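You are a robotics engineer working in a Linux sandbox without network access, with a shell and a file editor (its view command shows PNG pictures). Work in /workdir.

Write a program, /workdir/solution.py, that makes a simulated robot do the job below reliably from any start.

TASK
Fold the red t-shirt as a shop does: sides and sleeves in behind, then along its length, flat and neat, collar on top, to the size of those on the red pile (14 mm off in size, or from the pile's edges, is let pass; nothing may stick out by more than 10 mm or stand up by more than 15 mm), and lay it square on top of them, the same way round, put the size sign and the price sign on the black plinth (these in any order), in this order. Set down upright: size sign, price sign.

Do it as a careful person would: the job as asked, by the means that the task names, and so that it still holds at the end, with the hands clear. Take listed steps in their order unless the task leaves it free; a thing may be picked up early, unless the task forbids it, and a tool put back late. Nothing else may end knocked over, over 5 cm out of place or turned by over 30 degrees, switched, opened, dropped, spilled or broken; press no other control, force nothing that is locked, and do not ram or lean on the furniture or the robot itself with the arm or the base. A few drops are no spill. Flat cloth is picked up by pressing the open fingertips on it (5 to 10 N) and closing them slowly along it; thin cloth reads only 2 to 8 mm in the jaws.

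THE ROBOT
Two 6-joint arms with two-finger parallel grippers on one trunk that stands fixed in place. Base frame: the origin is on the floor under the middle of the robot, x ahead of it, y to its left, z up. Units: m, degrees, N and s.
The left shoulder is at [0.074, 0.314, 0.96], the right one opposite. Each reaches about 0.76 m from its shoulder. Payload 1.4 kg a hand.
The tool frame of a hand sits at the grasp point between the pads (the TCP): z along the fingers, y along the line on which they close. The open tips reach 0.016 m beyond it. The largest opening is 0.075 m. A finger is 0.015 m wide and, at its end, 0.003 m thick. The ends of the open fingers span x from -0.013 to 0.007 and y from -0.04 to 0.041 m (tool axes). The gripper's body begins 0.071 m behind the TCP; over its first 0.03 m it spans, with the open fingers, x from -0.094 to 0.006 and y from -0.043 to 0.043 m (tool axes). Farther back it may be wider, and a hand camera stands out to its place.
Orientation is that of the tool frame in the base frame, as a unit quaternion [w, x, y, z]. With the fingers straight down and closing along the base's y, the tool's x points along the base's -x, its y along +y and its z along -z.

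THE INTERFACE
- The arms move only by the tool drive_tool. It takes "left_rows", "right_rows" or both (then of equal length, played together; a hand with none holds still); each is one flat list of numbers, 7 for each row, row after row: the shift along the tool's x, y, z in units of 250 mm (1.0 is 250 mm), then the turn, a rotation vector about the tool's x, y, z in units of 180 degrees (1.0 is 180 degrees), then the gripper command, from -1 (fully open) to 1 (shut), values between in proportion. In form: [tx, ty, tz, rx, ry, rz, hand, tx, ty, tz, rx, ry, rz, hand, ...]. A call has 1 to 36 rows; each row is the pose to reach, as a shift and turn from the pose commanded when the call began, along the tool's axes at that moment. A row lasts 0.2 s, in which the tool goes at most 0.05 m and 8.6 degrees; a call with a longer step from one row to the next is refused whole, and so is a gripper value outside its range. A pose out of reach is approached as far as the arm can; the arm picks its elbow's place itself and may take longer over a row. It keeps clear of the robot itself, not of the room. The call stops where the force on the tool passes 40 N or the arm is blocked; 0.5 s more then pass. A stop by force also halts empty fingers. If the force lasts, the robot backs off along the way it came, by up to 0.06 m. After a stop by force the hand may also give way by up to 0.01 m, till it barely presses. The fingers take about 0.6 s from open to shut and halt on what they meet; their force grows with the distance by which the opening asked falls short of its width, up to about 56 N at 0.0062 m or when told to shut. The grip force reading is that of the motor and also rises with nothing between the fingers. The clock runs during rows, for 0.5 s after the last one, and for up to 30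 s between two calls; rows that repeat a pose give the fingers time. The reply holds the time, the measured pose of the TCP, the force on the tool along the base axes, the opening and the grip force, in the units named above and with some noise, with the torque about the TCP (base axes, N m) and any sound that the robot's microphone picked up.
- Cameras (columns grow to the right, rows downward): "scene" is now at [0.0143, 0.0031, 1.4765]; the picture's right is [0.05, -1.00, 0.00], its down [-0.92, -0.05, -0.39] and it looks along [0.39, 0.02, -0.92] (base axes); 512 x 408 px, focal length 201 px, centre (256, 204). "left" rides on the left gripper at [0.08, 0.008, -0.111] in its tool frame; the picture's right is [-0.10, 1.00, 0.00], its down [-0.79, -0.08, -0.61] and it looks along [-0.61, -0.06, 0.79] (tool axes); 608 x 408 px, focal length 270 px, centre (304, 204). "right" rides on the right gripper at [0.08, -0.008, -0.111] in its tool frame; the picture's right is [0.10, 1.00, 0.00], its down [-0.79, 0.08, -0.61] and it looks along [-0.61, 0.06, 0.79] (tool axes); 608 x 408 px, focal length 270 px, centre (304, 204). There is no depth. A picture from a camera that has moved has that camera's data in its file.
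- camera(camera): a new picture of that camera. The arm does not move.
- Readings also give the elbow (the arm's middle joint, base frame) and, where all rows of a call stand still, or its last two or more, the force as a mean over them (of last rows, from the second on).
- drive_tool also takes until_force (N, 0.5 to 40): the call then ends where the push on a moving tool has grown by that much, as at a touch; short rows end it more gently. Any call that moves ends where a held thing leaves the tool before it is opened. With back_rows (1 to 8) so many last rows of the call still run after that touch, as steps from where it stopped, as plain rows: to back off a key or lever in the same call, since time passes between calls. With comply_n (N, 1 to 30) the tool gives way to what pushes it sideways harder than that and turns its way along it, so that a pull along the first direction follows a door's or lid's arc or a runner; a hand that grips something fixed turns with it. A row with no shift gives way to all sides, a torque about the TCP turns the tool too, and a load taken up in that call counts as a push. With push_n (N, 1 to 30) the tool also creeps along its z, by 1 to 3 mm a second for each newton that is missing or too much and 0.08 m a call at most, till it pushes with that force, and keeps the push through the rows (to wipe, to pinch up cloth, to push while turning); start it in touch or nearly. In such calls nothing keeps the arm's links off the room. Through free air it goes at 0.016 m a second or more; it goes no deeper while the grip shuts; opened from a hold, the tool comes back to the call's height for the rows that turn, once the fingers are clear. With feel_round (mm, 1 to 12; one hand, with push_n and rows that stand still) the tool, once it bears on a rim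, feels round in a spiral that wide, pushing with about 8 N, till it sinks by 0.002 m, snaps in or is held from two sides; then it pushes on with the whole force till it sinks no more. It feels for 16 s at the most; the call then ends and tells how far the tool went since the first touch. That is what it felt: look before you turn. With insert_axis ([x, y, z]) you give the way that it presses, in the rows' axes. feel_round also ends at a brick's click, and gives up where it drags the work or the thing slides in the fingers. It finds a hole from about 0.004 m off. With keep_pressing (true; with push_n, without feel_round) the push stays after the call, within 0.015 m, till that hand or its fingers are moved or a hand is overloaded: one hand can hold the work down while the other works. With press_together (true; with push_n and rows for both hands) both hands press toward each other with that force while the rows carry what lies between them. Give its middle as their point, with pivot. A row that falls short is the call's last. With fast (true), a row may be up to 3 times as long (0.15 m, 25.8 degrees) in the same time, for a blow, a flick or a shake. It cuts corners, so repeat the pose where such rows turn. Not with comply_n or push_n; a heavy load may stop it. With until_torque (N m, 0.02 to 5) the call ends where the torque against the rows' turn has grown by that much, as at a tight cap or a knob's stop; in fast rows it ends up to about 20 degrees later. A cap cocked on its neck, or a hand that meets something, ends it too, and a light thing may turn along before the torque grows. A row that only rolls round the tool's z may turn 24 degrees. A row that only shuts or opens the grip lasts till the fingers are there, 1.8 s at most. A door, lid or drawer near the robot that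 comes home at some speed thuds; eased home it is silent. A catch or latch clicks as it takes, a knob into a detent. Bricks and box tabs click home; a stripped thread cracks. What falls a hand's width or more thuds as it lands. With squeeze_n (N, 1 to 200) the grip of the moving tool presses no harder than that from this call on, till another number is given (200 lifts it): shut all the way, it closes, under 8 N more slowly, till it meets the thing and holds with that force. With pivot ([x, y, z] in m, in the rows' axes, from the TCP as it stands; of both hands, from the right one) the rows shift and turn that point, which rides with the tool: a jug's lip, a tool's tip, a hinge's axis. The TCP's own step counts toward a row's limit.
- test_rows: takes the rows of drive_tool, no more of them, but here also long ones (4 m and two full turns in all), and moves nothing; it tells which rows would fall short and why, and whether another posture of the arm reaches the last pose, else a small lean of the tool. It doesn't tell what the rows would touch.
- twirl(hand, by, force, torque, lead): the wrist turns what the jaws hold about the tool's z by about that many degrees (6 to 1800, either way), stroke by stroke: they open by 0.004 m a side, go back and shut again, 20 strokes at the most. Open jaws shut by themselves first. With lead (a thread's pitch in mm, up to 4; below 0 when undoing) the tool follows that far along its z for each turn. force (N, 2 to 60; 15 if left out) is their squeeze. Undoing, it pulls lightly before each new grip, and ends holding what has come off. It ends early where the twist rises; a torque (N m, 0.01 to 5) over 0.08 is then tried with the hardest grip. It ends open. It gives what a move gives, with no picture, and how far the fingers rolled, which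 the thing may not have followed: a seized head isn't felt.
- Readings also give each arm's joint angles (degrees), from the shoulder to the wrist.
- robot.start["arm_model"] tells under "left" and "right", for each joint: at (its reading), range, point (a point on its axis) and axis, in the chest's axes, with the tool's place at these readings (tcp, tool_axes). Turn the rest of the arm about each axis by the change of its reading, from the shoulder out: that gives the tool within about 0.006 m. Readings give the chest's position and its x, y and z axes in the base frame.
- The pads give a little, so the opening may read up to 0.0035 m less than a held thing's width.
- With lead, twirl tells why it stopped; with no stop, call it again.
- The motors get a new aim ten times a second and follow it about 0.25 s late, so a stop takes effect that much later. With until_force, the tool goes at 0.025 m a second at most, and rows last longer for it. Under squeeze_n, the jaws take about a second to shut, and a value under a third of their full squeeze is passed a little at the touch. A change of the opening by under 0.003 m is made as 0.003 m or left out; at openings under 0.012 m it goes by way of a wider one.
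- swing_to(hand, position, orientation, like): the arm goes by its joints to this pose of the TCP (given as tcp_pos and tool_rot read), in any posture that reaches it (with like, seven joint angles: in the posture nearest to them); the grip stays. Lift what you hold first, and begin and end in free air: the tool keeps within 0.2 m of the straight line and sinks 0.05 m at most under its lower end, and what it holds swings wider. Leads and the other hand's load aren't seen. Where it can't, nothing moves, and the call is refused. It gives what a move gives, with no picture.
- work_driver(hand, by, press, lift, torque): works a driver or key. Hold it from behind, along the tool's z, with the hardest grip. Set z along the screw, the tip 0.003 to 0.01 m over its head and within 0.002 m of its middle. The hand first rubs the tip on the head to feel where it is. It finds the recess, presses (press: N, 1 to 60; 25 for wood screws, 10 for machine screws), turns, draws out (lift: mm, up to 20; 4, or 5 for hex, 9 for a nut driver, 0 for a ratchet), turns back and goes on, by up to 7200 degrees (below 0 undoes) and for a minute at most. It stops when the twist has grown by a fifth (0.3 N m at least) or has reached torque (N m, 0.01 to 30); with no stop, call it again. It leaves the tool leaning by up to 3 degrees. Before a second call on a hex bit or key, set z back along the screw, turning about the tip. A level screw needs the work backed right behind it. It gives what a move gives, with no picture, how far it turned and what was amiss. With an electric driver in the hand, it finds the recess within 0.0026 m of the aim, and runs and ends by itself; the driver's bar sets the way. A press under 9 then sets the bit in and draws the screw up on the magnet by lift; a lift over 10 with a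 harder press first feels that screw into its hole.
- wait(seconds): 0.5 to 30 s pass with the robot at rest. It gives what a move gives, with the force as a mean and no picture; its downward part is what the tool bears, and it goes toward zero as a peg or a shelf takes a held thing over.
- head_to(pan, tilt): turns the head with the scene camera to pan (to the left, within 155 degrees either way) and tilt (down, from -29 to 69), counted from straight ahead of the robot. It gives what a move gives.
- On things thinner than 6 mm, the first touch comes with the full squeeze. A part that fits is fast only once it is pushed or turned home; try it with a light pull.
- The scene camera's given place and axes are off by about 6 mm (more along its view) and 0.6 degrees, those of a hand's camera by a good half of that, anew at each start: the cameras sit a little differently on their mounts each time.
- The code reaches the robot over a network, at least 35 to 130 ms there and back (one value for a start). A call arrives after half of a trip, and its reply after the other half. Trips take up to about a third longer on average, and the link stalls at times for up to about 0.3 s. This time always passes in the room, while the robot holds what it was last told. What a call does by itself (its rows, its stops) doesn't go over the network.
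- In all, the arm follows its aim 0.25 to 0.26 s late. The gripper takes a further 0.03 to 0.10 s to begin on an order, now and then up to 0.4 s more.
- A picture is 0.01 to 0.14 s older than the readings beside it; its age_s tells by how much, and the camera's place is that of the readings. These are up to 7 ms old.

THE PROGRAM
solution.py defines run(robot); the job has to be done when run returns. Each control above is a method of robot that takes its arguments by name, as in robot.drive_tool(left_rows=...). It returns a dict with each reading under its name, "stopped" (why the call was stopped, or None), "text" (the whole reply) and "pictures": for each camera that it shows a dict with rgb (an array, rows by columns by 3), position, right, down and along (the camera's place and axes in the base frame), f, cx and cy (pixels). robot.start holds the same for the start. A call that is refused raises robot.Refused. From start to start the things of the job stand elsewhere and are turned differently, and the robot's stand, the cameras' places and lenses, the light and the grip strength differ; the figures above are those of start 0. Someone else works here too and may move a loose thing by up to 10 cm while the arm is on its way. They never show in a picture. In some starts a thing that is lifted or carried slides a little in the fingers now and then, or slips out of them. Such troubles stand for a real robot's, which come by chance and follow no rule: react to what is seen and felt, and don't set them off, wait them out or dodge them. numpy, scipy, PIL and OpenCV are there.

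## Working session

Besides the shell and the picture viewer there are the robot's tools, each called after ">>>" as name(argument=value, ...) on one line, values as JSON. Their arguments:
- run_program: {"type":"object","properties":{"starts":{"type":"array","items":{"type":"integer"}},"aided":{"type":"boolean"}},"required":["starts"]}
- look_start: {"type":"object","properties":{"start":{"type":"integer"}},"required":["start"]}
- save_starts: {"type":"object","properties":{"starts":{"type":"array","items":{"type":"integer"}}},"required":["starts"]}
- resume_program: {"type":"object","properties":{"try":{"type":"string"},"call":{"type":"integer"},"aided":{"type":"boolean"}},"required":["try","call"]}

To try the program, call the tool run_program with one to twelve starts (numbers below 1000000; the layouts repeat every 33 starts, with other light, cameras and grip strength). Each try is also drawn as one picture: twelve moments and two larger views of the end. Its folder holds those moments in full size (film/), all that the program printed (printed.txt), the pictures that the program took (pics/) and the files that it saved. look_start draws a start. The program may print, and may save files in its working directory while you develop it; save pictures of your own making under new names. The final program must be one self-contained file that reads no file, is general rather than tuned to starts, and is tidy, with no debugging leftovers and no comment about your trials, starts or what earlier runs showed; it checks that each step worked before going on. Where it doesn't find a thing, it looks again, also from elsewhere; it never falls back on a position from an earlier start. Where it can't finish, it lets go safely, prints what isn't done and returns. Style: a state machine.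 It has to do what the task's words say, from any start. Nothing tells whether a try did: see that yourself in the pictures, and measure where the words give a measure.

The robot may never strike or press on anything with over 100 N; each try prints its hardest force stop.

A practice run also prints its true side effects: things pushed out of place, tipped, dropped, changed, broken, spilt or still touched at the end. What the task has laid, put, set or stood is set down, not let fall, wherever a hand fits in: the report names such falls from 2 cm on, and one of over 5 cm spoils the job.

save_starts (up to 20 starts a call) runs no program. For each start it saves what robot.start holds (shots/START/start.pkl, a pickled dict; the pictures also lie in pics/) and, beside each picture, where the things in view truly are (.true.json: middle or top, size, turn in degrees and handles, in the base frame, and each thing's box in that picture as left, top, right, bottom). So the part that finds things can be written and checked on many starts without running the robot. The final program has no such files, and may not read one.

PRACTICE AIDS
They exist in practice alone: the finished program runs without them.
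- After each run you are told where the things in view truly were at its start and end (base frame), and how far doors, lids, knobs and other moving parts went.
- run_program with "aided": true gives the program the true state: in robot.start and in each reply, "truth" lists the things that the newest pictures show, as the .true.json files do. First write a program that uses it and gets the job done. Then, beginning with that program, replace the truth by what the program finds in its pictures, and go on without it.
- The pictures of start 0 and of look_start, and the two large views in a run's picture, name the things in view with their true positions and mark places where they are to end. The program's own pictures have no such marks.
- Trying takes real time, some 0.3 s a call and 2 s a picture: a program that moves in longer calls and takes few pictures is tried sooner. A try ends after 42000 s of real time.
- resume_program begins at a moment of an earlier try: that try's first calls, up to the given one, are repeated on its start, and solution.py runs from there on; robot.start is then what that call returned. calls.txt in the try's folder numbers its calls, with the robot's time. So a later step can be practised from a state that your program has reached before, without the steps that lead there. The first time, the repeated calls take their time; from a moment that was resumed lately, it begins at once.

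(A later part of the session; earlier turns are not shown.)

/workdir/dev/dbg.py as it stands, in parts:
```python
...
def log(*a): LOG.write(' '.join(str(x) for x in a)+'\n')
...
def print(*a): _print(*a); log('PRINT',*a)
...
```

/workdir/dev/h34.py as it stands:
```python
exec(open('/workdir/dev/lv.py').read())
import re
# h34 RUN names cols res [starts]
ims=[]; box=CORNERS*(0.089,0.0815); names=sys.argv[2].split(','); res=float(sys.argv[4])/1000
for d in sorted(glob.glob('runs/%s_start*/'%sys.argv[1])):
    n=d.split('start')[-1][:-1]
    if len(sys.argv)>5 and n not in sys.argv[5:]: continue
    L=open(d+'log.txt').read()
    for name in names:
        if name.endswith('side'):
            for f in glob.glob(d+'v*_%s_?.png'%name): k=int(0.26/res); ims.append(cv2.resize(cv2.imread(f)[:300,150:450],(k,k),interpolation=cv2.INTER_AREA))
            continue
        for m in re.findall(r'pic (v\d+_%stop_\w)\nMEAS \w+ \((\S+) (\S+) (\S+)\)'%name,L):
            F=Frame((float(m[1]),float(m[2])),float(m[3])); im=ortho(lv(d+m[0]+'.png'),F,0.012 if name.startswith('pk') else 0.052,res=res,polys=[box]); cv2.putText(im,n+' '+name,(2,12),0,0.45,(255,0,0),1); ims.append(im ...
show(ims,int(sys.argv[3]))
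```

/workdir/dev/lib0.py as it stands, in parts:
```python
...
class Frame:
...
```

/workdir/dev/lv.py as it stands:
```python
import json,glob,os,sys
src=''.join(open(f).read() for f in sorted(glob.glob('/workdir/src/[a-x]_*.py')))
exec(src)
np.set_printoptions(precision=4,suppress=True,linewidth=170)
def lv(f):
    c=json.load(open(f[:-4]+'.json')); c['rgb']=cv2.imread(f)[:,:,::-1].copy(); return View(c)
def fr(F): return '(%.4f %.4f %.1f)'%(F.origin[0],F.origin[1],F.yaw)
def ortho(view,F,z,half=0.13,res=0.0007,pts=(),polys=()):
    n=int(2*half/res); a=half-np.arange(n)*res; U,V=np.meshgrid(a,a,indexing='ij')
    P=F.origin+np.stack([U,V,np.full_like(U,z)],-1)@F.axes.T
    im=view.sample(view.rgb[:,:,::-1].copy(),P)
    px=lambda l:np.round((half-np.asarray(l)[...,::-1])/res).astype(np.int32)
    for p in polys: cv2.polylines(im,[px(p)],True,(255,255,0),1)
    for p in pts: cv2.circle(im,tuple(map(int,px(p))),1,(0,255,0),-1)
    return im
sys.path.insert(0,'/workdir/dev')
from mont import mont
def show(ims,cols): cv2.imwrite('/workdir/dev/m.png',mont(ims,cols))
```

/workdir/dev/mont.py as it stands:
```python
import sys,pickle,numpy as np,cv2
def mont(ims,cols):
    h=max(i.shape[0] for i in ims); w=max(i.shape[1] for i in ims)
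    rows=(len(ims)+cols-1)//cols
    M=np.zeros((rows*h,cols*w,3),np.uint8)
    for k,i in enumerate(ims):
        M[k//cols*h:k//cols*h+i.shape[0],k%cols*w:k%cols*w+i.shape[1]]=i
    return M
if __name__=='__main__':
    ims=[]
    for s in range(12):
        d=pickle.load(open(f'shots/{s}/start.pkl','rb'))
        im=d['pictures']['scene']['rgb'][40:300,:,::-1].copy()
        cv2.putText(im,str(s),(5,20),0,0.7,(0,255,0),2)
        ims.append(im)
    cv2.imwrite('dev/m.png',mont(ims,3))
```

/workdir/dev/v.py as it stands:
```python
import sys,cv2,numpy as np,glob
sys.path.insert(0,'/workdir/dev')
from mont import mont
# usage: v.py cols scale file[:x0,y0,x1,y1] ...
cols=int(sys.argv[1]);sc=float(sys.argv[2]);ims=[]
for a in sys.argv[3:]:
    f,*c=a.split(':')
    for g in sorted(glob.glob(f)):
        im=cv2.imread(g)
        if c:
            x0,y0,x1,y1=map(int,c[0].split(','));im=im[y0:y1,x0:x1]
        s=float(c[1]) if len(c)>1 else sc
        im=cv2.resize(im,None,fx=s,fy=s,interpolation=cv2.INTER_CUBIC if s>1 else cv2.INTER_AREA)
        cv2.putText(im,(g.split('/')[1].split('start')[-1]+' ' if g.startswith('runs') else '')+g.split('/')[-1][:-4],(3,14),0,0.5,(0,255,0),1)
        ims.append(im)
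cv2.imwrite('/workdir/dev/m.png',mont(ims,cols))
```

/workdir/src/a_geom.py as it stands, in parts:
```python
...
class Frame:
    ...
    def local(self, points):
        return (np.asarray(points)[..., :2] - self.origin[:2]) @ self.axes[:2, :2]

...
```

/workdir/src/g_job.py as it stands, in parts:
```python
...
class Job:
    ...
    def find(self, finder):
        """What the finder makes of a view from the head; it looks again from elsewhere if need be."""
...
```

View /workdir/dev/m.png

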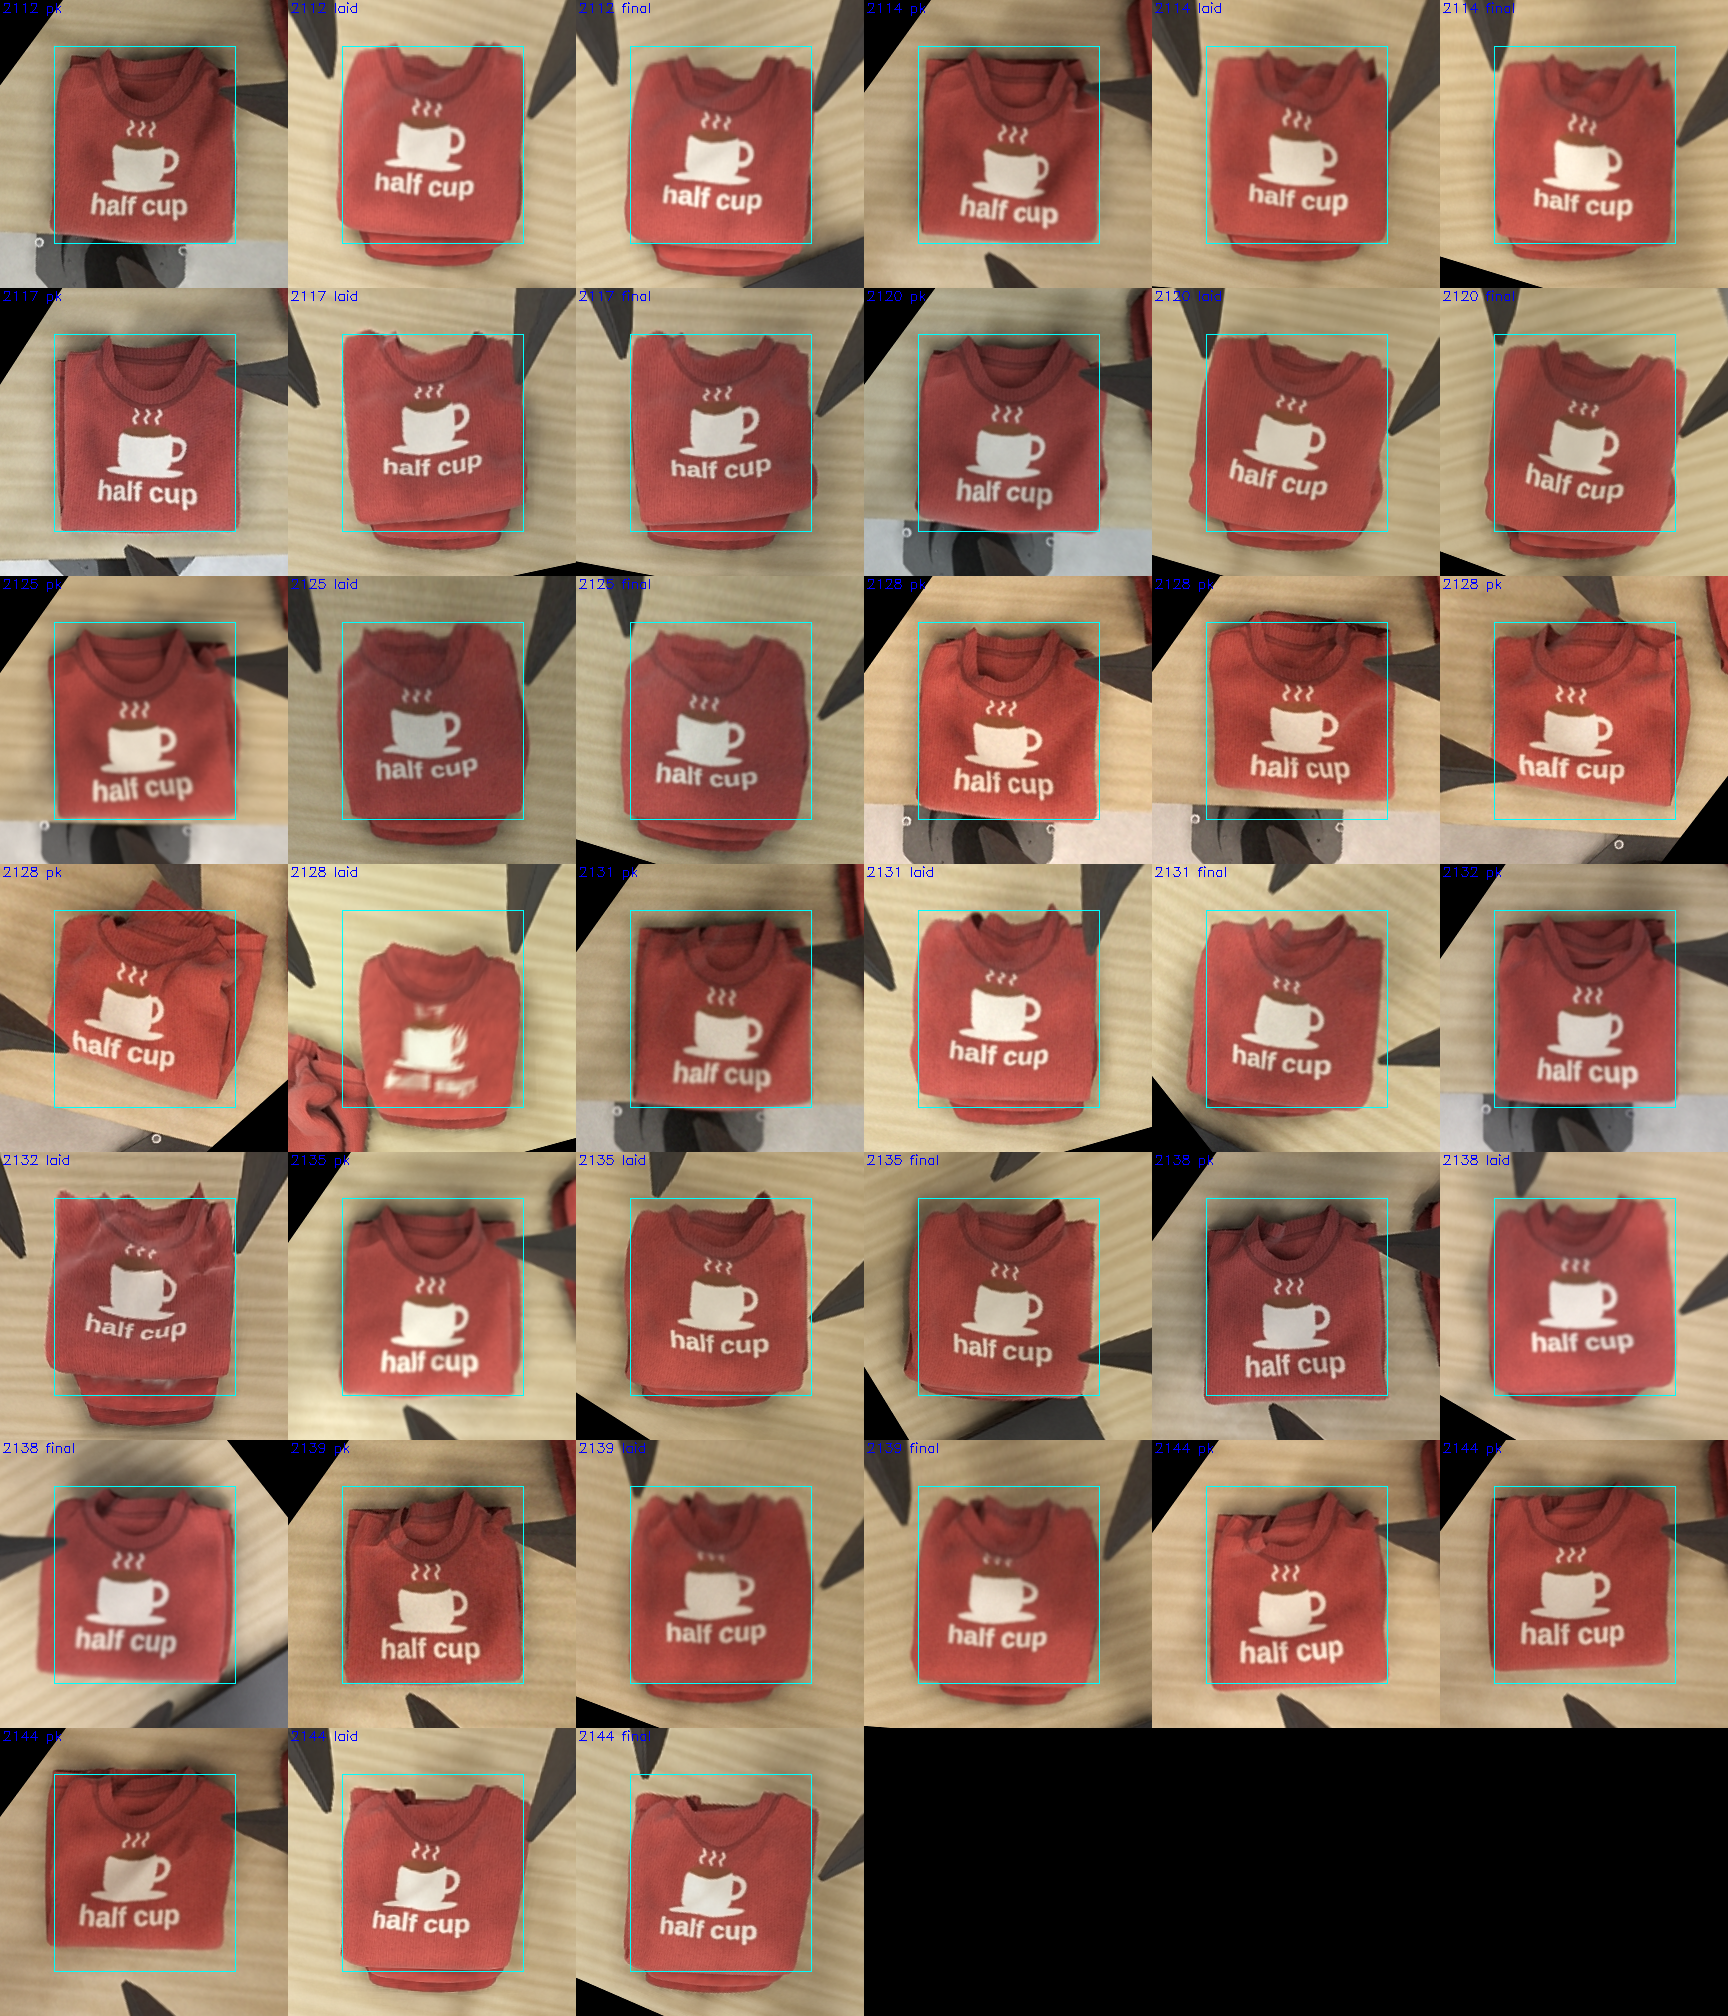

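```bash
cd /workdir; for s in 2112 2114 2117 2120 2125 2128 2131 2132 2135 2138 2139 2144; do echo == $s; awk '/STATE stack/{f=1} /STATE return/{f=0} f' runs/054_start$s/log.txt | grep -E " n=8 " | grep -vE "w=(7|4|2|3)[0-9]\." | sed -E 's/ +#([0-9]+) t=[0-9.]+ (.) n=8 tip=(\[[^]]*\]).* w=([0-9.]+) gf=([0-9.]+).*/\1\2 \3 w=\4 gf=\5/' | tr '\n' ' '; echo; done; ls runs/054_start2128/v*stack* runs/054_start2144/v*stack*
```

```text
== 2112
190l [464.7 116.2   6.5] w=6.0 gf=21.8 190r [467.5  22.3   6.9] w=6.3 gf=18.5 
== 2114
178l [453.4 115.9   5.4] w=6.2 gf=19.5 178r [453.2  22.8   6. ] w=4.0 gf=56.9 
== 2117
193l [450.9 114.5   4. ] w=4.1 gf=56.9 193r [450.4  20.4   4.6] w=6.8 gf=17.5 
== 2120
219l [453.6 117.1   4.8] w=6.6 gf=18.2 219r [454.8  20.6   3.4] w=5.3 gf=12.1 
== 2125
204l [472.7 115.3   5.5] w=5.4 gf=12.0 204r [473.1  19.3   6.6] w=5.0 gf=11.9 
== 2128
195l [456.6 115.1   4.1] w=4.5 gf=11.3 195r [457.9  20.7   4.9] w=4.2 gf=60.6 218l [472.1 109.8   3.6] w=3.1 gf=9.7 218r [473.5  15.    4.6] w=3.9 gf=60.2 240l [469.  117.1   3.3] w=4.8 gf=12.5 240r [489.7  25.1   4.7] w=5.0 gf=13.7 264l [509.1  89.5   1.5] w=1.7 gf=0.4 264r [497.5  -3.9   1.7] w=4.5 gf=14.5 
== 2131
216l [454.  114.8   6.1] w=6.6 gf=21.9 216r [453.9  21.5   4.8] w=6.3 gf=20.2 
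== 2132
211l [457.2 117.2   5.9] w=6.3 gf=16.8 211r [458.   25.3   5.5] w=6.6 gf=20.4 
== 2135
199l [457. 119.   4.] w=4.2 gf=52.9 199r [455.   26.7   5.3] w=4.9 gf=53.0 
== 2138
212l [451.5 118.4   5.9] w=3.9 gf=50.5 212r [454.2  24.6   7.5] w=5.9 gf=21.4 
== 2139
178l [452.7 115.8   5.9] w=4.3 gf=58.6 178r [450.9  24.2   5. ] w=6.2 gf=28.6 
== 2144
173l [453.9 117.6   5.2] w=4.2 gf=52.5 173r [453.9  23.4   3.9] w=4.0 gf=14.6 197l [468.9 128.    4.8] w=3.5 gf=52.8 197r [474.   34.8   2.7] w=2.6 gf=52.5 221l [493.1 137.4   4.6] w=4.4 gf=53.0 221r [493.7  43.6   3.1] w=3.3 gf=53.4 
runs/054_start2128/v29_stack_s.json
runs/054_start2128/v29_stack_s.png
runs/054_start2128/v30_stack_l.json
runs/054_start2128/v30_stack_l.png
runs/054_start2128/v32_stack_s.json
runs/054_start2128/v32_stack_s.png
runs/054_start2128/v34_stack_s.json
runs/054_start2128/v34_stack_s.png
runs/054_start2128/v35_stack_l.json
runs/054_start2128/v35_stack_l.png
runs/054_start2128/v36_stack_r.json
runs/054_start2128/v36_stack_r.png
runs/054_start2128/v38_stack_s.json
runs/054_start2128/v38_stack_s.png
runs/054_start2144/v24_stack_s.json
runs/054_start2144/v24_stack_s.png
runs/054_start2144/v25_stack_l.json
runs/054_start2144/v25_stack_l.png
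runs/054_start2144/v26_stack_r.json
runs/054_start2144/v26_stack_r.png
runs/054_start2144/v28_stack_s.json
runs/054_start2144/v28_stack_s.png
runs/054_start2144/v29_stack_l.json
runs/054_start2144/v29_stack_l.png
runs/054_start2144/v31_stack_s.json
runs/054_start2144/v31_stack_s.png
runs/054_start2144/v32_stack_l.json
runs/054_start2144/v32_stack_l.png
runs/054_start2144/v33_stack_r.json
runs/054_start2144/v33_stack_r.png
```

```bash
cd /workdir; awk '/STATE stack/{f=1} /PRINT/{f=0} f' runs/054_start2128/log.txt | head -34 | cut -c1-175 | sed 's/ wall=[0-9]*//'
```

```text
STATE stack call 185 t 381.3 shirt (0.4087 0.0679 -0.1) pile (0.5635 -0.1188 5.5)
  #186 t=389.3 l n=32 tip=[423.7  94.7 180.9] d=[-1. -1.  1.] z=[ 0.09  0.15 -0.99] F=[-3.9, 2.9, -0.9] w=74.5 gf=0.0   
  pic v28_pktop_l
MEAS pk (0.4087 0.0679 -0.1) u [-92. 123.] v [-125.   84.] size [[215. 208.]]
  #188 t=396.5 l n=32 tip=[192.7 571.8 231.6] d=[ 1. -0. -1.] z=[ 0.05  0.02 -1.  ] F=[0.2, -0.3, -1.2] w=74.5 gf=0.0   
  pic v29_stack_s
  package (0.4085 0.0680 -0.0) want (0.4087 0.0679 -0.1) size [168. 162.]
  #190 t=403.9 l n=28 tip=[474.1 121.8  51.4] d=[0. 1. 1.] z=[-0.12 -0.59 -0.8 ] F=[3.2, 0.0, 0.9] w=45.6 gf=0.1   
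  #191 t=410.1 r n=27 tip=[473.5  15.1  49.3] d=[-0.  0. -1.] z=[-0.13  0.5  -0.86] F=[-11.4, -4.7, 1.1] w=45.6 gf=0.0   
  #192 t=411.3 l n=3 tip=[473.3 122.1   9.8] d=[-0.  1.  2.] z=[-0.12 -0.59 -0.8 ] F=[-1.4, 0.3, 0.9] w=45.6 gf=0.2   
  #192 t=411.3 r n=3 tip=[473.5  14.4   8.3] d=[ 0. -0.  0.] z=[-0.13  0.5  -0.86] F=[4.1, 2.5, 1.3] w=45.6 gf=0.3   
  #193 t=412.3 l n=2 tip=[473.2 121.2   3.7] d=[-0.  0.  5.] z=[-0.12 -0.59 -0.8 ] F=[-2.6, 0.9, 7.1] w=45.4 gf=0.1   
  #193 t=412.3 r n=2 tip=[472.2  15.5   4. ] d=[-1.  0.  5.] z=[-0.14  0.5  -0.85] F=[3.8, 1.1, 7.1] w=45.6 gf=0.0   
  #194 t=413.1 l n=1 tip=[473.1 121.2   3.5] d=[-0.  0.  5.] z=[-0.13 -0.59 -0.79] F=[-1.1, 2.1, 9.5] w=45.4 gf=0.0   
  #194 t=413.1 r n=1 tip=[471.9  15.7   3. ] d=[-1.  1.  6.] z=[-0.15  0.5  -0.85] F=[-6.8, -4.4, 10.3] w=45.6 gf=0.0   
  #195 t=420.0 l n=8 tip=[456.6 115.1   4.1] d=[ 6. -6.  6.] z=[-0.11 -0.61 -0.78] F=[4.6, 0.3, 6.4] w=4.5 gf=11.3   
  #195 t=420.0 r n=8 tip=[457.9  20.7   4.9] d=[7. 5. 9.] z=[-0.12  0.53 -0.84] F=[4.1, 0.3, 8.5] w=4.2 gf=60.6   
  #196 t=421.8 l n=6 tip=[442.1 120.1  90.5] d=[ 0. -3.  0.] z=[-0.11 -0.59 -0.8 ] F=[5.9, -1.0, -1.4] w=3.9 gf=9.2   
  #196 t=421.8 r n=6 tip=[443.9  12.5  89. ] d=[ 1. -1. -1.] z=[-0.12  0.51 -0.85] F=[5.8, 2.9, -0.4] w=4.2 gf=59.5   
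  pic v30_stack_l
  #198 t=423.5 l n=5 tip=[456.7 122.   21. ] d=[ 1. -1.  2.] z=[-0.13 -0.59 -0.8 ] F=[-0.8, 0.1, 0.9] w=3.9 gf=9.6   
  #198 t=423.5 r n=5 tip=[458.7  13.4  18. ] d=[ 1.  0. -1.] z=[-0.12  0.5  -0.86] F=[-2.9, -1.6, 1.9] w=4.2 gf=60.4   
  #199 t=424.8 l n=1 tip=[456.9 122.1  19.8] d=[ 1. -1.  2.] z=[-0.12 -0.59 -0.8 ] F=[0.3, 0.0, 2.0] w=30.0 gf=0.0   
  #199 t=424.8 r n=1 tip=[458.5  13.1  19.4] d=[ 1.  0. -1.] z=[-0.13  0.5  -0.85] F=[-2.3, -0.9, 0.7] w=30.2 gf=0.1   
  #200 t=425.8 l n=2 tip=[475.9 122.5  19. ] d=[-0. -0.  1.] z=[-0.12 -0.59 -0.8 ] F=[-6.4, -0.4, 1.6] w=30.0 gf=0.0   
  #200 t=425.8 r n=2 tip=[477.   12.7  21.6] d=[-0. -0.  0.] z=[-0.13  0.5  -0.86] F=[-7.0, -3.2, 0.1] w=30.2 gf=0.0   
  #201 t=426.7 l n=2 tip=[495.4 121.5  20. ] d=[-1. -1.  1.] z=[-0.12 -0.59 -0.8 ] F=[-6.6, 0.7, -0.1] w=30.0 gf=0.1   
  #201 t=426.7 r n=2 tip=[497.2  12.5  19.5] d=[-0. -0. -0.] z=[-0.12  0.51 -0.85] F=[-7.5, -4.7, 0.7] w=30.2 gf=0.0   
  #202 t=427.9 l n=3 tip=[496.  123.6  87.7] d=[-0.  1. -1.] z=[-0.13 -0.59 -0.8 ] F=[8.8, -0.7, -1.3] w=30.0 gf=0.0   
  #202 t=427.9 r n=3 tip=[498.6  10.6  88.3] d=[ 1. -2. -2.] z=[-0.09  0.53 -0.84] F=[-0.9, 0.0, -0.7] w=30.2 gf=0.1   
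Traceback (most recent call last):
  File "solution.py", line 1647, in g
    try: return f(self)
                ~^^^^^^
```

```bash
cd /workdir; python3 dev/v.py 4 0.7 runs/054_start2128/v30_stack_l.png runs/054_start2128/v35_stack_l.png runs/054_start2128/v36_stack_r.png runs/054_start2144/v25_stack_l.png runs/054_start2144/v26_stack_r.png runs/054_start2144/v29_stack_l.png runs/054_start2144/v32_stack_l.png runs/054_start2144/v33_stack_r.png runs/054_start21{12,25}/v*_stack_[lr].png
```

```text
(no output)
```

View /workdir/dev/m.png

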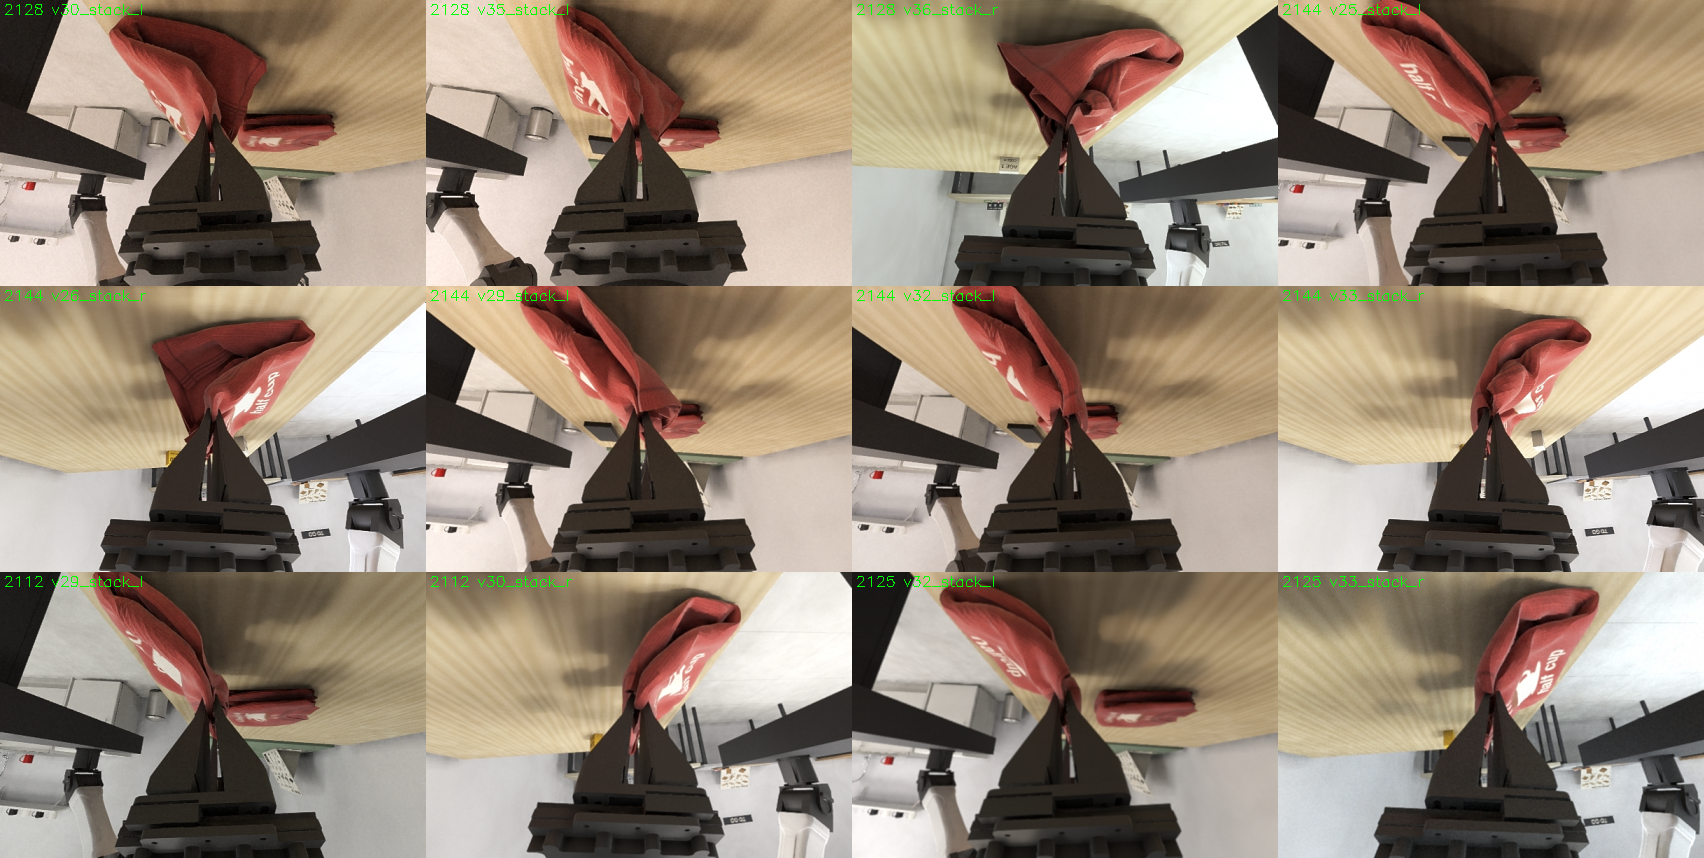

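```bash
cd /workdir; cat > dev/h41.py <<'E'
exec(open('/workdir/dev/lv.py').read())
import re,ast
for d in sorted(glob.glob('runs/%s_start*'%sys.argv[1])):
    L=open(d+'/log.txt').read()
    # offset truth->cal from the open shirt
    m=re.search(r'TRUE survey shirt (\[.*?\]) top \S+ own (\[\[.*?\]\]) neck',L); own=np.array(ast.literal_eval(m[2]))
    s=re.search(r'STATE clear_room call \d+ t \S+ shirt \((\S+) (\S+) (\S+)\)',L); off=np.array([float(s[1]),float(s[2])])-own.mean(0)[:2]
    i=L.find('STATE stack'); 
    if i<0: continue
    m=list(re.finditer(r'TRUE \w+ shirt (\[.*?\]) top (\S+) own (\[\[.*?\]\]) neck (\[.*?\])',L[:i]))[-1]
    s=re.search(r'package \((\S+) (\S+) (\S+)\).*size (.*)',L[i:]); F=Frame((float(s[1]),float(s[2])),float(s[3]))
    own=np.array(ast.literal_eval(m[3])); c=np.array(ast.literal_eval(m[1])); nk=np.array(ast.literal_eval(m[4]))
    loc=lambda p:(F.local(p[...,:2]+off)*1000).round()
    print(d[-4:],'off',(off*1000).round(),'centre',loc(c),'hem',loc(own).ravel(),'neck',loc(nk),'rel hem',(loc(own)-loc(c))[:,0],'size',s[4],'fails',L.count('PRINT stack'))
E
python3 dev/h41.py 054; python3 dev/h34.py 054 pk 5 0.65 
```

```text
2112 off [-3. -1.] centre [-8.  2.] hem [ 66.   8.  56. -24.] neck [75.  0.] rel hem [74. 64.] size [170. 167.] fails 0
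2114 off [ 3. -1.] centre [-9. -0.] hem [ 70.  16.  59. -18.] neck [71. -8.] rel hem [79. 68.] size [166. 158.] fails 0
2117 off [0. 1.] centre [-10.   1.] hem [59. 28. 52. -7.] neck [77. -4.] rel hem [69. 62.] size [170. 160.] fails 0
2120 off [-14.  -4.] centre [-12.   2.] hem [ 62.  11.  44. -24.] neck [73. -1.] rel hem [74. 56.] size [166. 173.] fails 0
2125 off [-7. -3.] centre [-14.   4.] hem [ 60.   6.  50. -27.] neck [69. 14.] rel hem [74. 64.] size [165. 170.] fails 0
2128 off [-9. -6.] centre [-12.   1.] hem [ 58.  -1.  52. -16.] neck [71.  5.] rel hem [70. 64.] size [168. 162.] fails 4
2131 off [-16.  -1.] centre [-11.  -1.] hem [ 65.  15.  61. -25.] neck [74. -2.] rel hem [76. 72.] size [167. 161.] fails 0
2132 off [-3. -3.] centre [-5. -0.] hem [ 68.  14.  71. -35.] neck [64. -6.] rel hem [73. 76.] size [163. 163.] fails 4
2135 off [13.  3.] centre [-11.   4.] hem [ 58.  11.  66. -37.] neck [75. -2.] rel hem [69. 77.] size [171. 168.] fails 0
2138 off [-3.  3.] centre [-15.   3.] hem [ 57.  22.  66. -33.] neck [69. 12.] rel hem [72. 81.] size [165. 165.] fails 0
2139 off [ 0. -2.] centre [-12.   3.] hem [ 62.  20.  59. -27.] neck [73. 10.] rel hem [74. 71.] size [169. 161.] fails 0
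2144 off [ 6. -4.] centre [-15.   4.] hem [ 57.  19.  47. -22.] neck [69. 18.] rel hem [72. 62.] size [166. 157.] fails 2
```

View /workdir/dev/m.png

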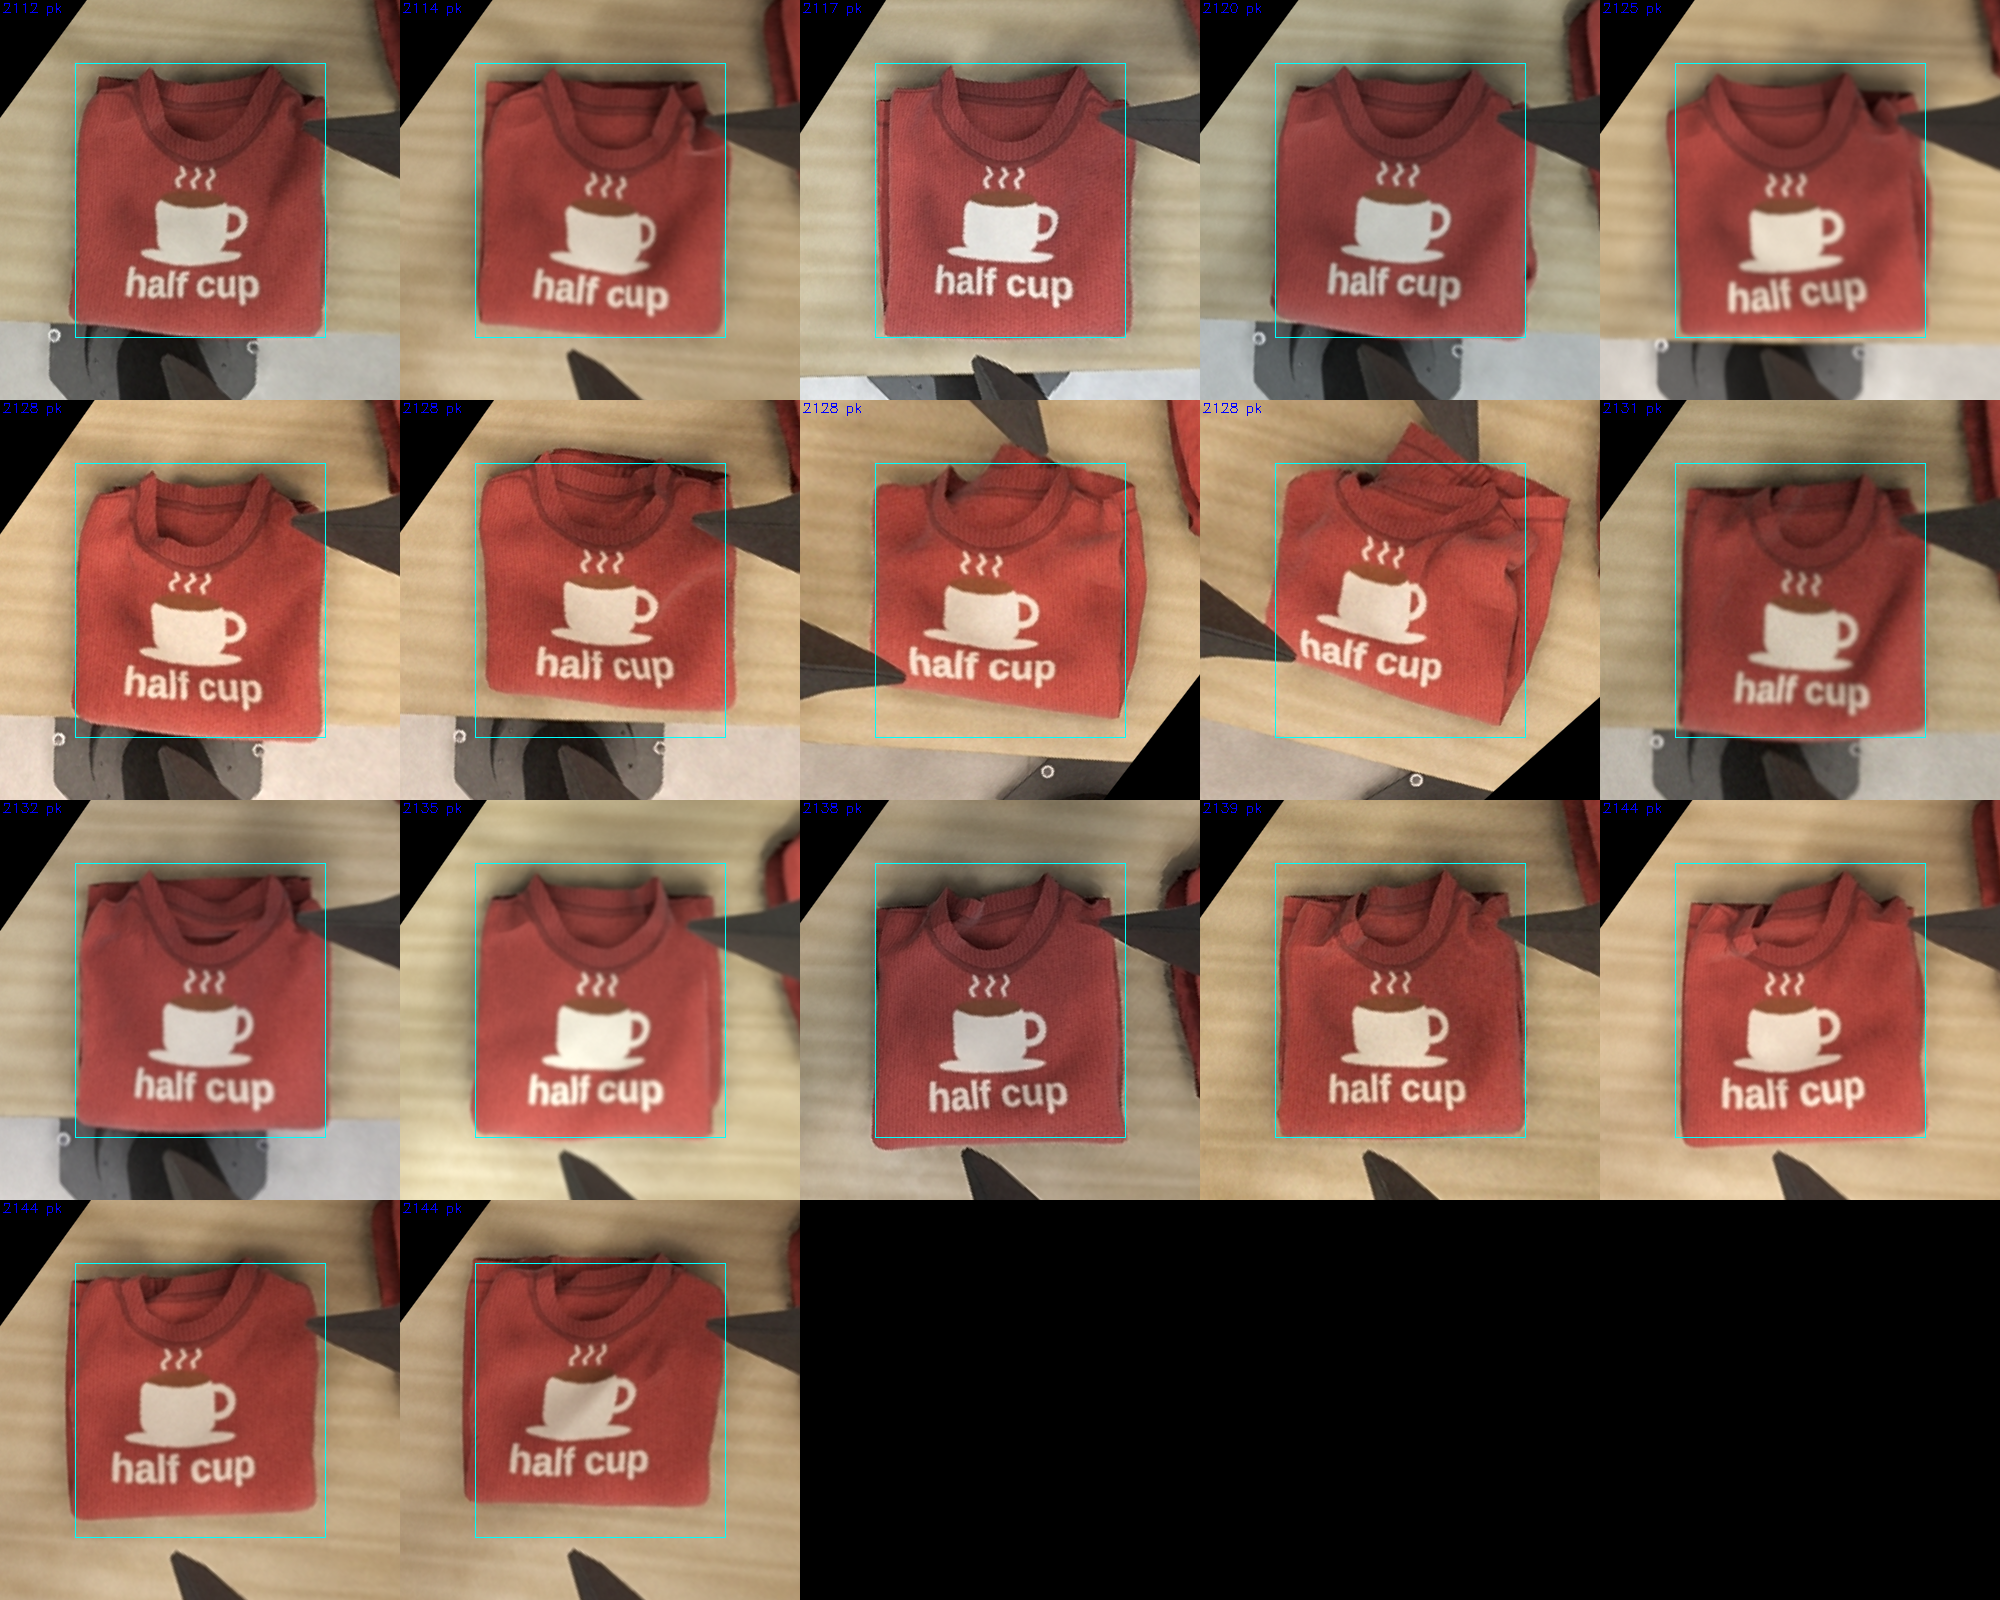

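```bash
cd /workdir; for s in 2112 2114 2117 2120 2125 2131 2132 2135 2138 2139 2144; do echo -n "$s: "; grep -E "TRUE (end|line_up) shirt" runs/054_start$s/log.txt | sed -E 's/.*TRUE (\w+) shirt.* top ([0-9.]+).*/\1 \2/' | tr '\n' ' '; echo; done; awk '/STATE place_signs/{f=1} f' runs/054_start2120/log.txt | grep -E "sign|MOVE|pic|PRINT" | grep -v "TRUE place_signs [sTB][ h]" | cut -c1-150
```

```text
2112: line_up 0.774 line_up 0.774 end 0.809 end 0.809 
2114: line_up 0.776 line_up 0.776 end 0.809 end 0.809 
2117: line_up 0.774 line_up 0.774 end 0.814 end 0.814 
2120: line_up 0.777 line_up 0.777 end 0.811 end 0.811 
2125: line_up 0.774 line_up 0.774 end 0.807 end 0.807 
2131: line_up 0.777 line_up 0.777 end 0.813 end 0.811 
2132: line_up 0.775 line_up 0.775 end 0.81 
2135: line_up 0.776 line_up 0.776 end 0.812 end 0.812 
2138: line_up 0.776 line_up 0.776 end 0.808 end 0.808 
2139: line_up 0.776 line_up 0.776 end 0.815 end 0.815 
2144: line_up 0.778 line_up 0.778 end 0.813 end 0.813 
STATE place_signs call 266 t 602.5 shirt (0.4066 0.0695 1.0) pile (0.5637 -0.5380 -18.4)
  pic v42_finaltop_r
  pic v43_finalside_r
  TRUE end size sign [0.427, 0.394, 0.761] -178.0 0
  TRUE end price sign [0.545, 0.402, 0.761] -90.0 0
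  pic v44_place_signs_s
  sign size sign (0.4107 0.3876 2.2) 0.0 (array([-16.,  -6.]), 0)
  pic v45_place_signs_s
  sign price sign (0.5305 0.3962 87.7) 0.0 (array([-15.,  -6.]), -2)
  pic v46_place_signs_l
  sign size sign (0.4180 0.3891 0.6) 0.0 (array([-9., -5.]), -1)
  MOVE left heading 0 tilt 0 (0.4180 0.3891 0.6) -> (0.3900 0.0000 0.0) 21
  TRUE place_signs size sign [0.407, 0.005, 0.761] -178.0 0
  TRUE place_signs price sign [0.545, 0.402, 0.761] -90.0 0
STATE place_signs call 285 t 637.9 shirt (0.4066 0.0695 1.0) pile (0.5637 -0.5380 -18.4)
  pic v47_place_signs_s
  sign size sign (0.3923 0.0001 1.1) 0.0 (array([-15.,  -5.]), -1)
  pic v48_place_signs_s
  sign price sign (0.5305 0.3962 87.7) 0.0 (array([-15.,  -6.]), -2)
  pic v49_place_signs_r
  sign size sign (0.3916 0.0007 0.9) 0.0 (array([-15.,  -4.]), -1)
  MOVE right heading 0 tilt 0 (0.3916 0.0007 0.9) -> (0.4000 -0.4880 -90.0) 27
  TRUE place_signs size sign [0.419, -0.482, 0.776] 91.0 0
  TRUE place_signs price sign [0.545, 0.402, 0.761] -90.0 0
STATE place_signs call 298 t 665.4 shirt (0.4066 0.0695 1.0) pile (0.5637 -0.5380 -18.4)
  pic v50_place_signs_s
  sign size sign (0.4033 -0.4879 -88.7) 0.015 (array([-16.,  -6.]), 0)
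  pic v51_place_signs_s
  sign price sign (0.5306 0.3962 87.8) 0.0 (array([-14.,  -6.]), -2)
  pic v52_place_signs_l
  sign price sign (0.5370 0.3938 -87.3) 0.0 (array([-8., -8.]), 3)
  MOVE left heading 0 tilt 0 (0.5370 0.3938 92.7) -> (0.3900 0.0000 0.0) 23
  TRUE place_signs size sign [0.419, -0.482, 0.776] 91.0 0
  TRUE place_signs price sign [0.403, 0.006, 0.761] -179.0 0
STATE place_signs call 312 t 693.4 shirt (0.4066 0.0695 1.0) pile (0.5637 -0.5380 -18.4)
  pic v53_place_signs_s
  sign size sign (0.4033 -0.4878 -88.7) 0.015 (array([-16.,  -6.]), 0)
  pic v54_place_signs_s
  sign price sign (0.3888 0.0012 0.4) 0.0 (array([-14.,  -5.]), -1)
  pic v55_place_signs_r
  sign price sign (0.3886 0.0016 0.7) 0.0 (array([-14.,  -4.]), 0)
  MOVE right heading 0 tilt 0 (0.3886 0.0016 0.7) -> (0.4000 -0.4020 -90.0) 23
  TRUE place_signs size sign [0.419, -0.482, 0.776] 91.0 0
  TRUE place_signs price sign [0.415, -0.406, 0.781] -179.0 90
STATE place_signs call 330 t 724.0 shirt (0.4066 0.0695 1.0) pile (0.5637 -0.5380 -18.4)
  pic v56_place_signs_s
  sign size sign (0.4032 -0.4901 -88.3) 0.015 (array([-16.,  -8.]), 1)
  pic v57_place_signs_s
  sign price sign (0.4035 -0.4161 -82.8) 0.015 (array([-12., -10.]), -84)
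  TRUE place_signs size sign [0.419, -0.482, 0.776] 91.0 0
  TRUE place_signs price sign [0.415, -0.406, 0.781] -179.0 90
PRINT The job is done.
```

```bash
cd /workdir; awk '/STATE place_signs call 312/{f=1} f' runs/054_start2120/log.txt | grep -E "#" | cut -c1-260 | sed 's/ wall=[0-9]*//'; python3 dev/v.py 3 2 runs/054_start2120/v57_place_signs_s.png:290,150,430,260 runs/054_start2120/v54_place_signs_s.png:290,150,430,260; cat dev/v.py | head -20
```

```text
  #315 t=699.6 r n=23 tip=[388.8  -0.5  81.9] d=[ 0. -2.  2.] z=[-0.  0. -1.] F=[-7.8, -6.7, -0.5] w=56.0 gf=0.1   
  #317 t=701.9 r n=2 tip=[389.2  -0.7  55.4] d=[ 1. -2.  2.] z=[-0.  0. -1.] F=[-5.2, -3.2, 0.0] w=56.0 gf=0.1   
  #318 t=702.7 r n=1 tip=[388.1   0.5  51.7] d=[ 0. -4.  1.] z=[-0.  0. -1.] F=[-1.2, -2.0, 0.2] w=56.0 gf=0.0   
  #319 t=704.1 r n=4 tip=[387.9   2.8  11.7] d=[-0. -1.  1.] z=[-0.  0. -1.] F=[1.6, 0.1, 1.2] w=56.0 gf=0.1   
  #320 t=707.1 r n=6 tip=[387.9   2.9  11. ] d=[-0. -1.  0.] z=[-0.  0. -1.] F=[0.7, 0.5, 1.4] w=25.5 gf=25.5 {'squeeze_n': 30}  
  #321 t=707.8 r n=1 tip=[388.3   0.1  17.2] d=[-0. -2. -3.] z=[-0.  0. -1.] F=[1.1, 1.2, -1.7] w=25.5 gf=26.0   
  #322 t=708.6 r n=1 tip=[388.6   2.   20.3] d=[-0. -1. -2.] z=[-0.  0. -1.] F=[-0.7, -0.6, -1.3] w=25.5 gf=26.2   
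  #323 t=713.8 r n=23 tip=[ 401.4 -392.1   40.8] d=[1. 9. 3.] z=[ 0.01  0.04 -1.  ] F=[-2.8, 3.8, 5.1] w=25.5 gf=25.8   
  #324 t=715.1 r n=1 tip=[ 401.5 -393.9   39.9] d=[ 2. 13.  8.] z=[ 0.01  0.07 -1.  ] F=[-0.9, 4.3, 12.1] w=25.2 gf=32.1   
  #325 t=715.9 r n=1 tip=[ 401.4 -397.    38.3] d=[ 3. 16. 11.] z=[ 0.02  0.1  -1.  ] F=[1.5, 2.3, 18.6] w=25.5 gf=32.2   
  #326 t=716.7 r n=1 tip=[ 401.1 -403.6   34.5] d=[ 4. 14. 11.] z=[ 0.02  0.09 -1.  ] F=[0.0, -0.1, 17.0] w=25.5 gf=33.1   
  #327 t=718.2 r n=2 tip=[ 401.5 -415.7   20. ] d=[5. 3. 6.] z=[ 0.02  0.03 -1.  ] F=[-1.9, 0.5, 9.0] w=25.2 gf=30.3   
  #328 t=719.8 r n=4 tip=[ 398.  -420.5   14.7] d=[ 2. -2.  1.] z=[ 0.01  0.01 -1.  ] F=[-0.8, 1.4, 1.2] w=55.6 gf=0.0 {'squeeze_n': 200}  
  #329 t=721.5 r n=6 tip=[ 396.4 -419.1   92.6] d=[ 1. -0. -1.] z=[-0.    0.01 -1.  ] F=[2.2, -0.3, -3.9] w=55.6 gf=0.0   
  #330 t=724.0 r n=9 tip=[ 178.2 -558.5  236.5] d=[ 3. -1.  0.] z=[-0.03  0.05 -1.  ] F=[-0.1, -0.9, -1.2] w=55.6 gf=0.1   
import sys,cv2,numpy as np,glob
sys.path.insert(0,'/workdir/dev')
from mont import mont
# usage: v.py cols scale file[:x0,y0,x1,y1] ...
cols=int(sys.argv[1]);sc=float(sys.argv[2]);ims=[]
for a in sys.argv[3:]:
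    f,*c=a.split(':')
    for g in sorted(glob.glob(f)):
        im=cv2.imread(g)
        if c:
            x0,y0,x1,y1=map(int,c[0].split(','));im=im[y0:y1,x0:x1]
        s=float(c[1]) if len(c)>1 else sc
        im=cv2.resize(im,None,fx=s,fy=s,interpolation=cv2.INTER_CUBIC if s>1 else cv2.INTER_AREA)
        cv2.putText(im,(g.split('/')[1].split('start')[-1]+' ' if g.startswith('runs') else '')+g.split('/')[-1][:-4],(3,14),0,0.5,(0,255,0),1)
        ims.append(im)
cv2.imwrite('/workdir/dev/m.png',mont(ims,cols))
```

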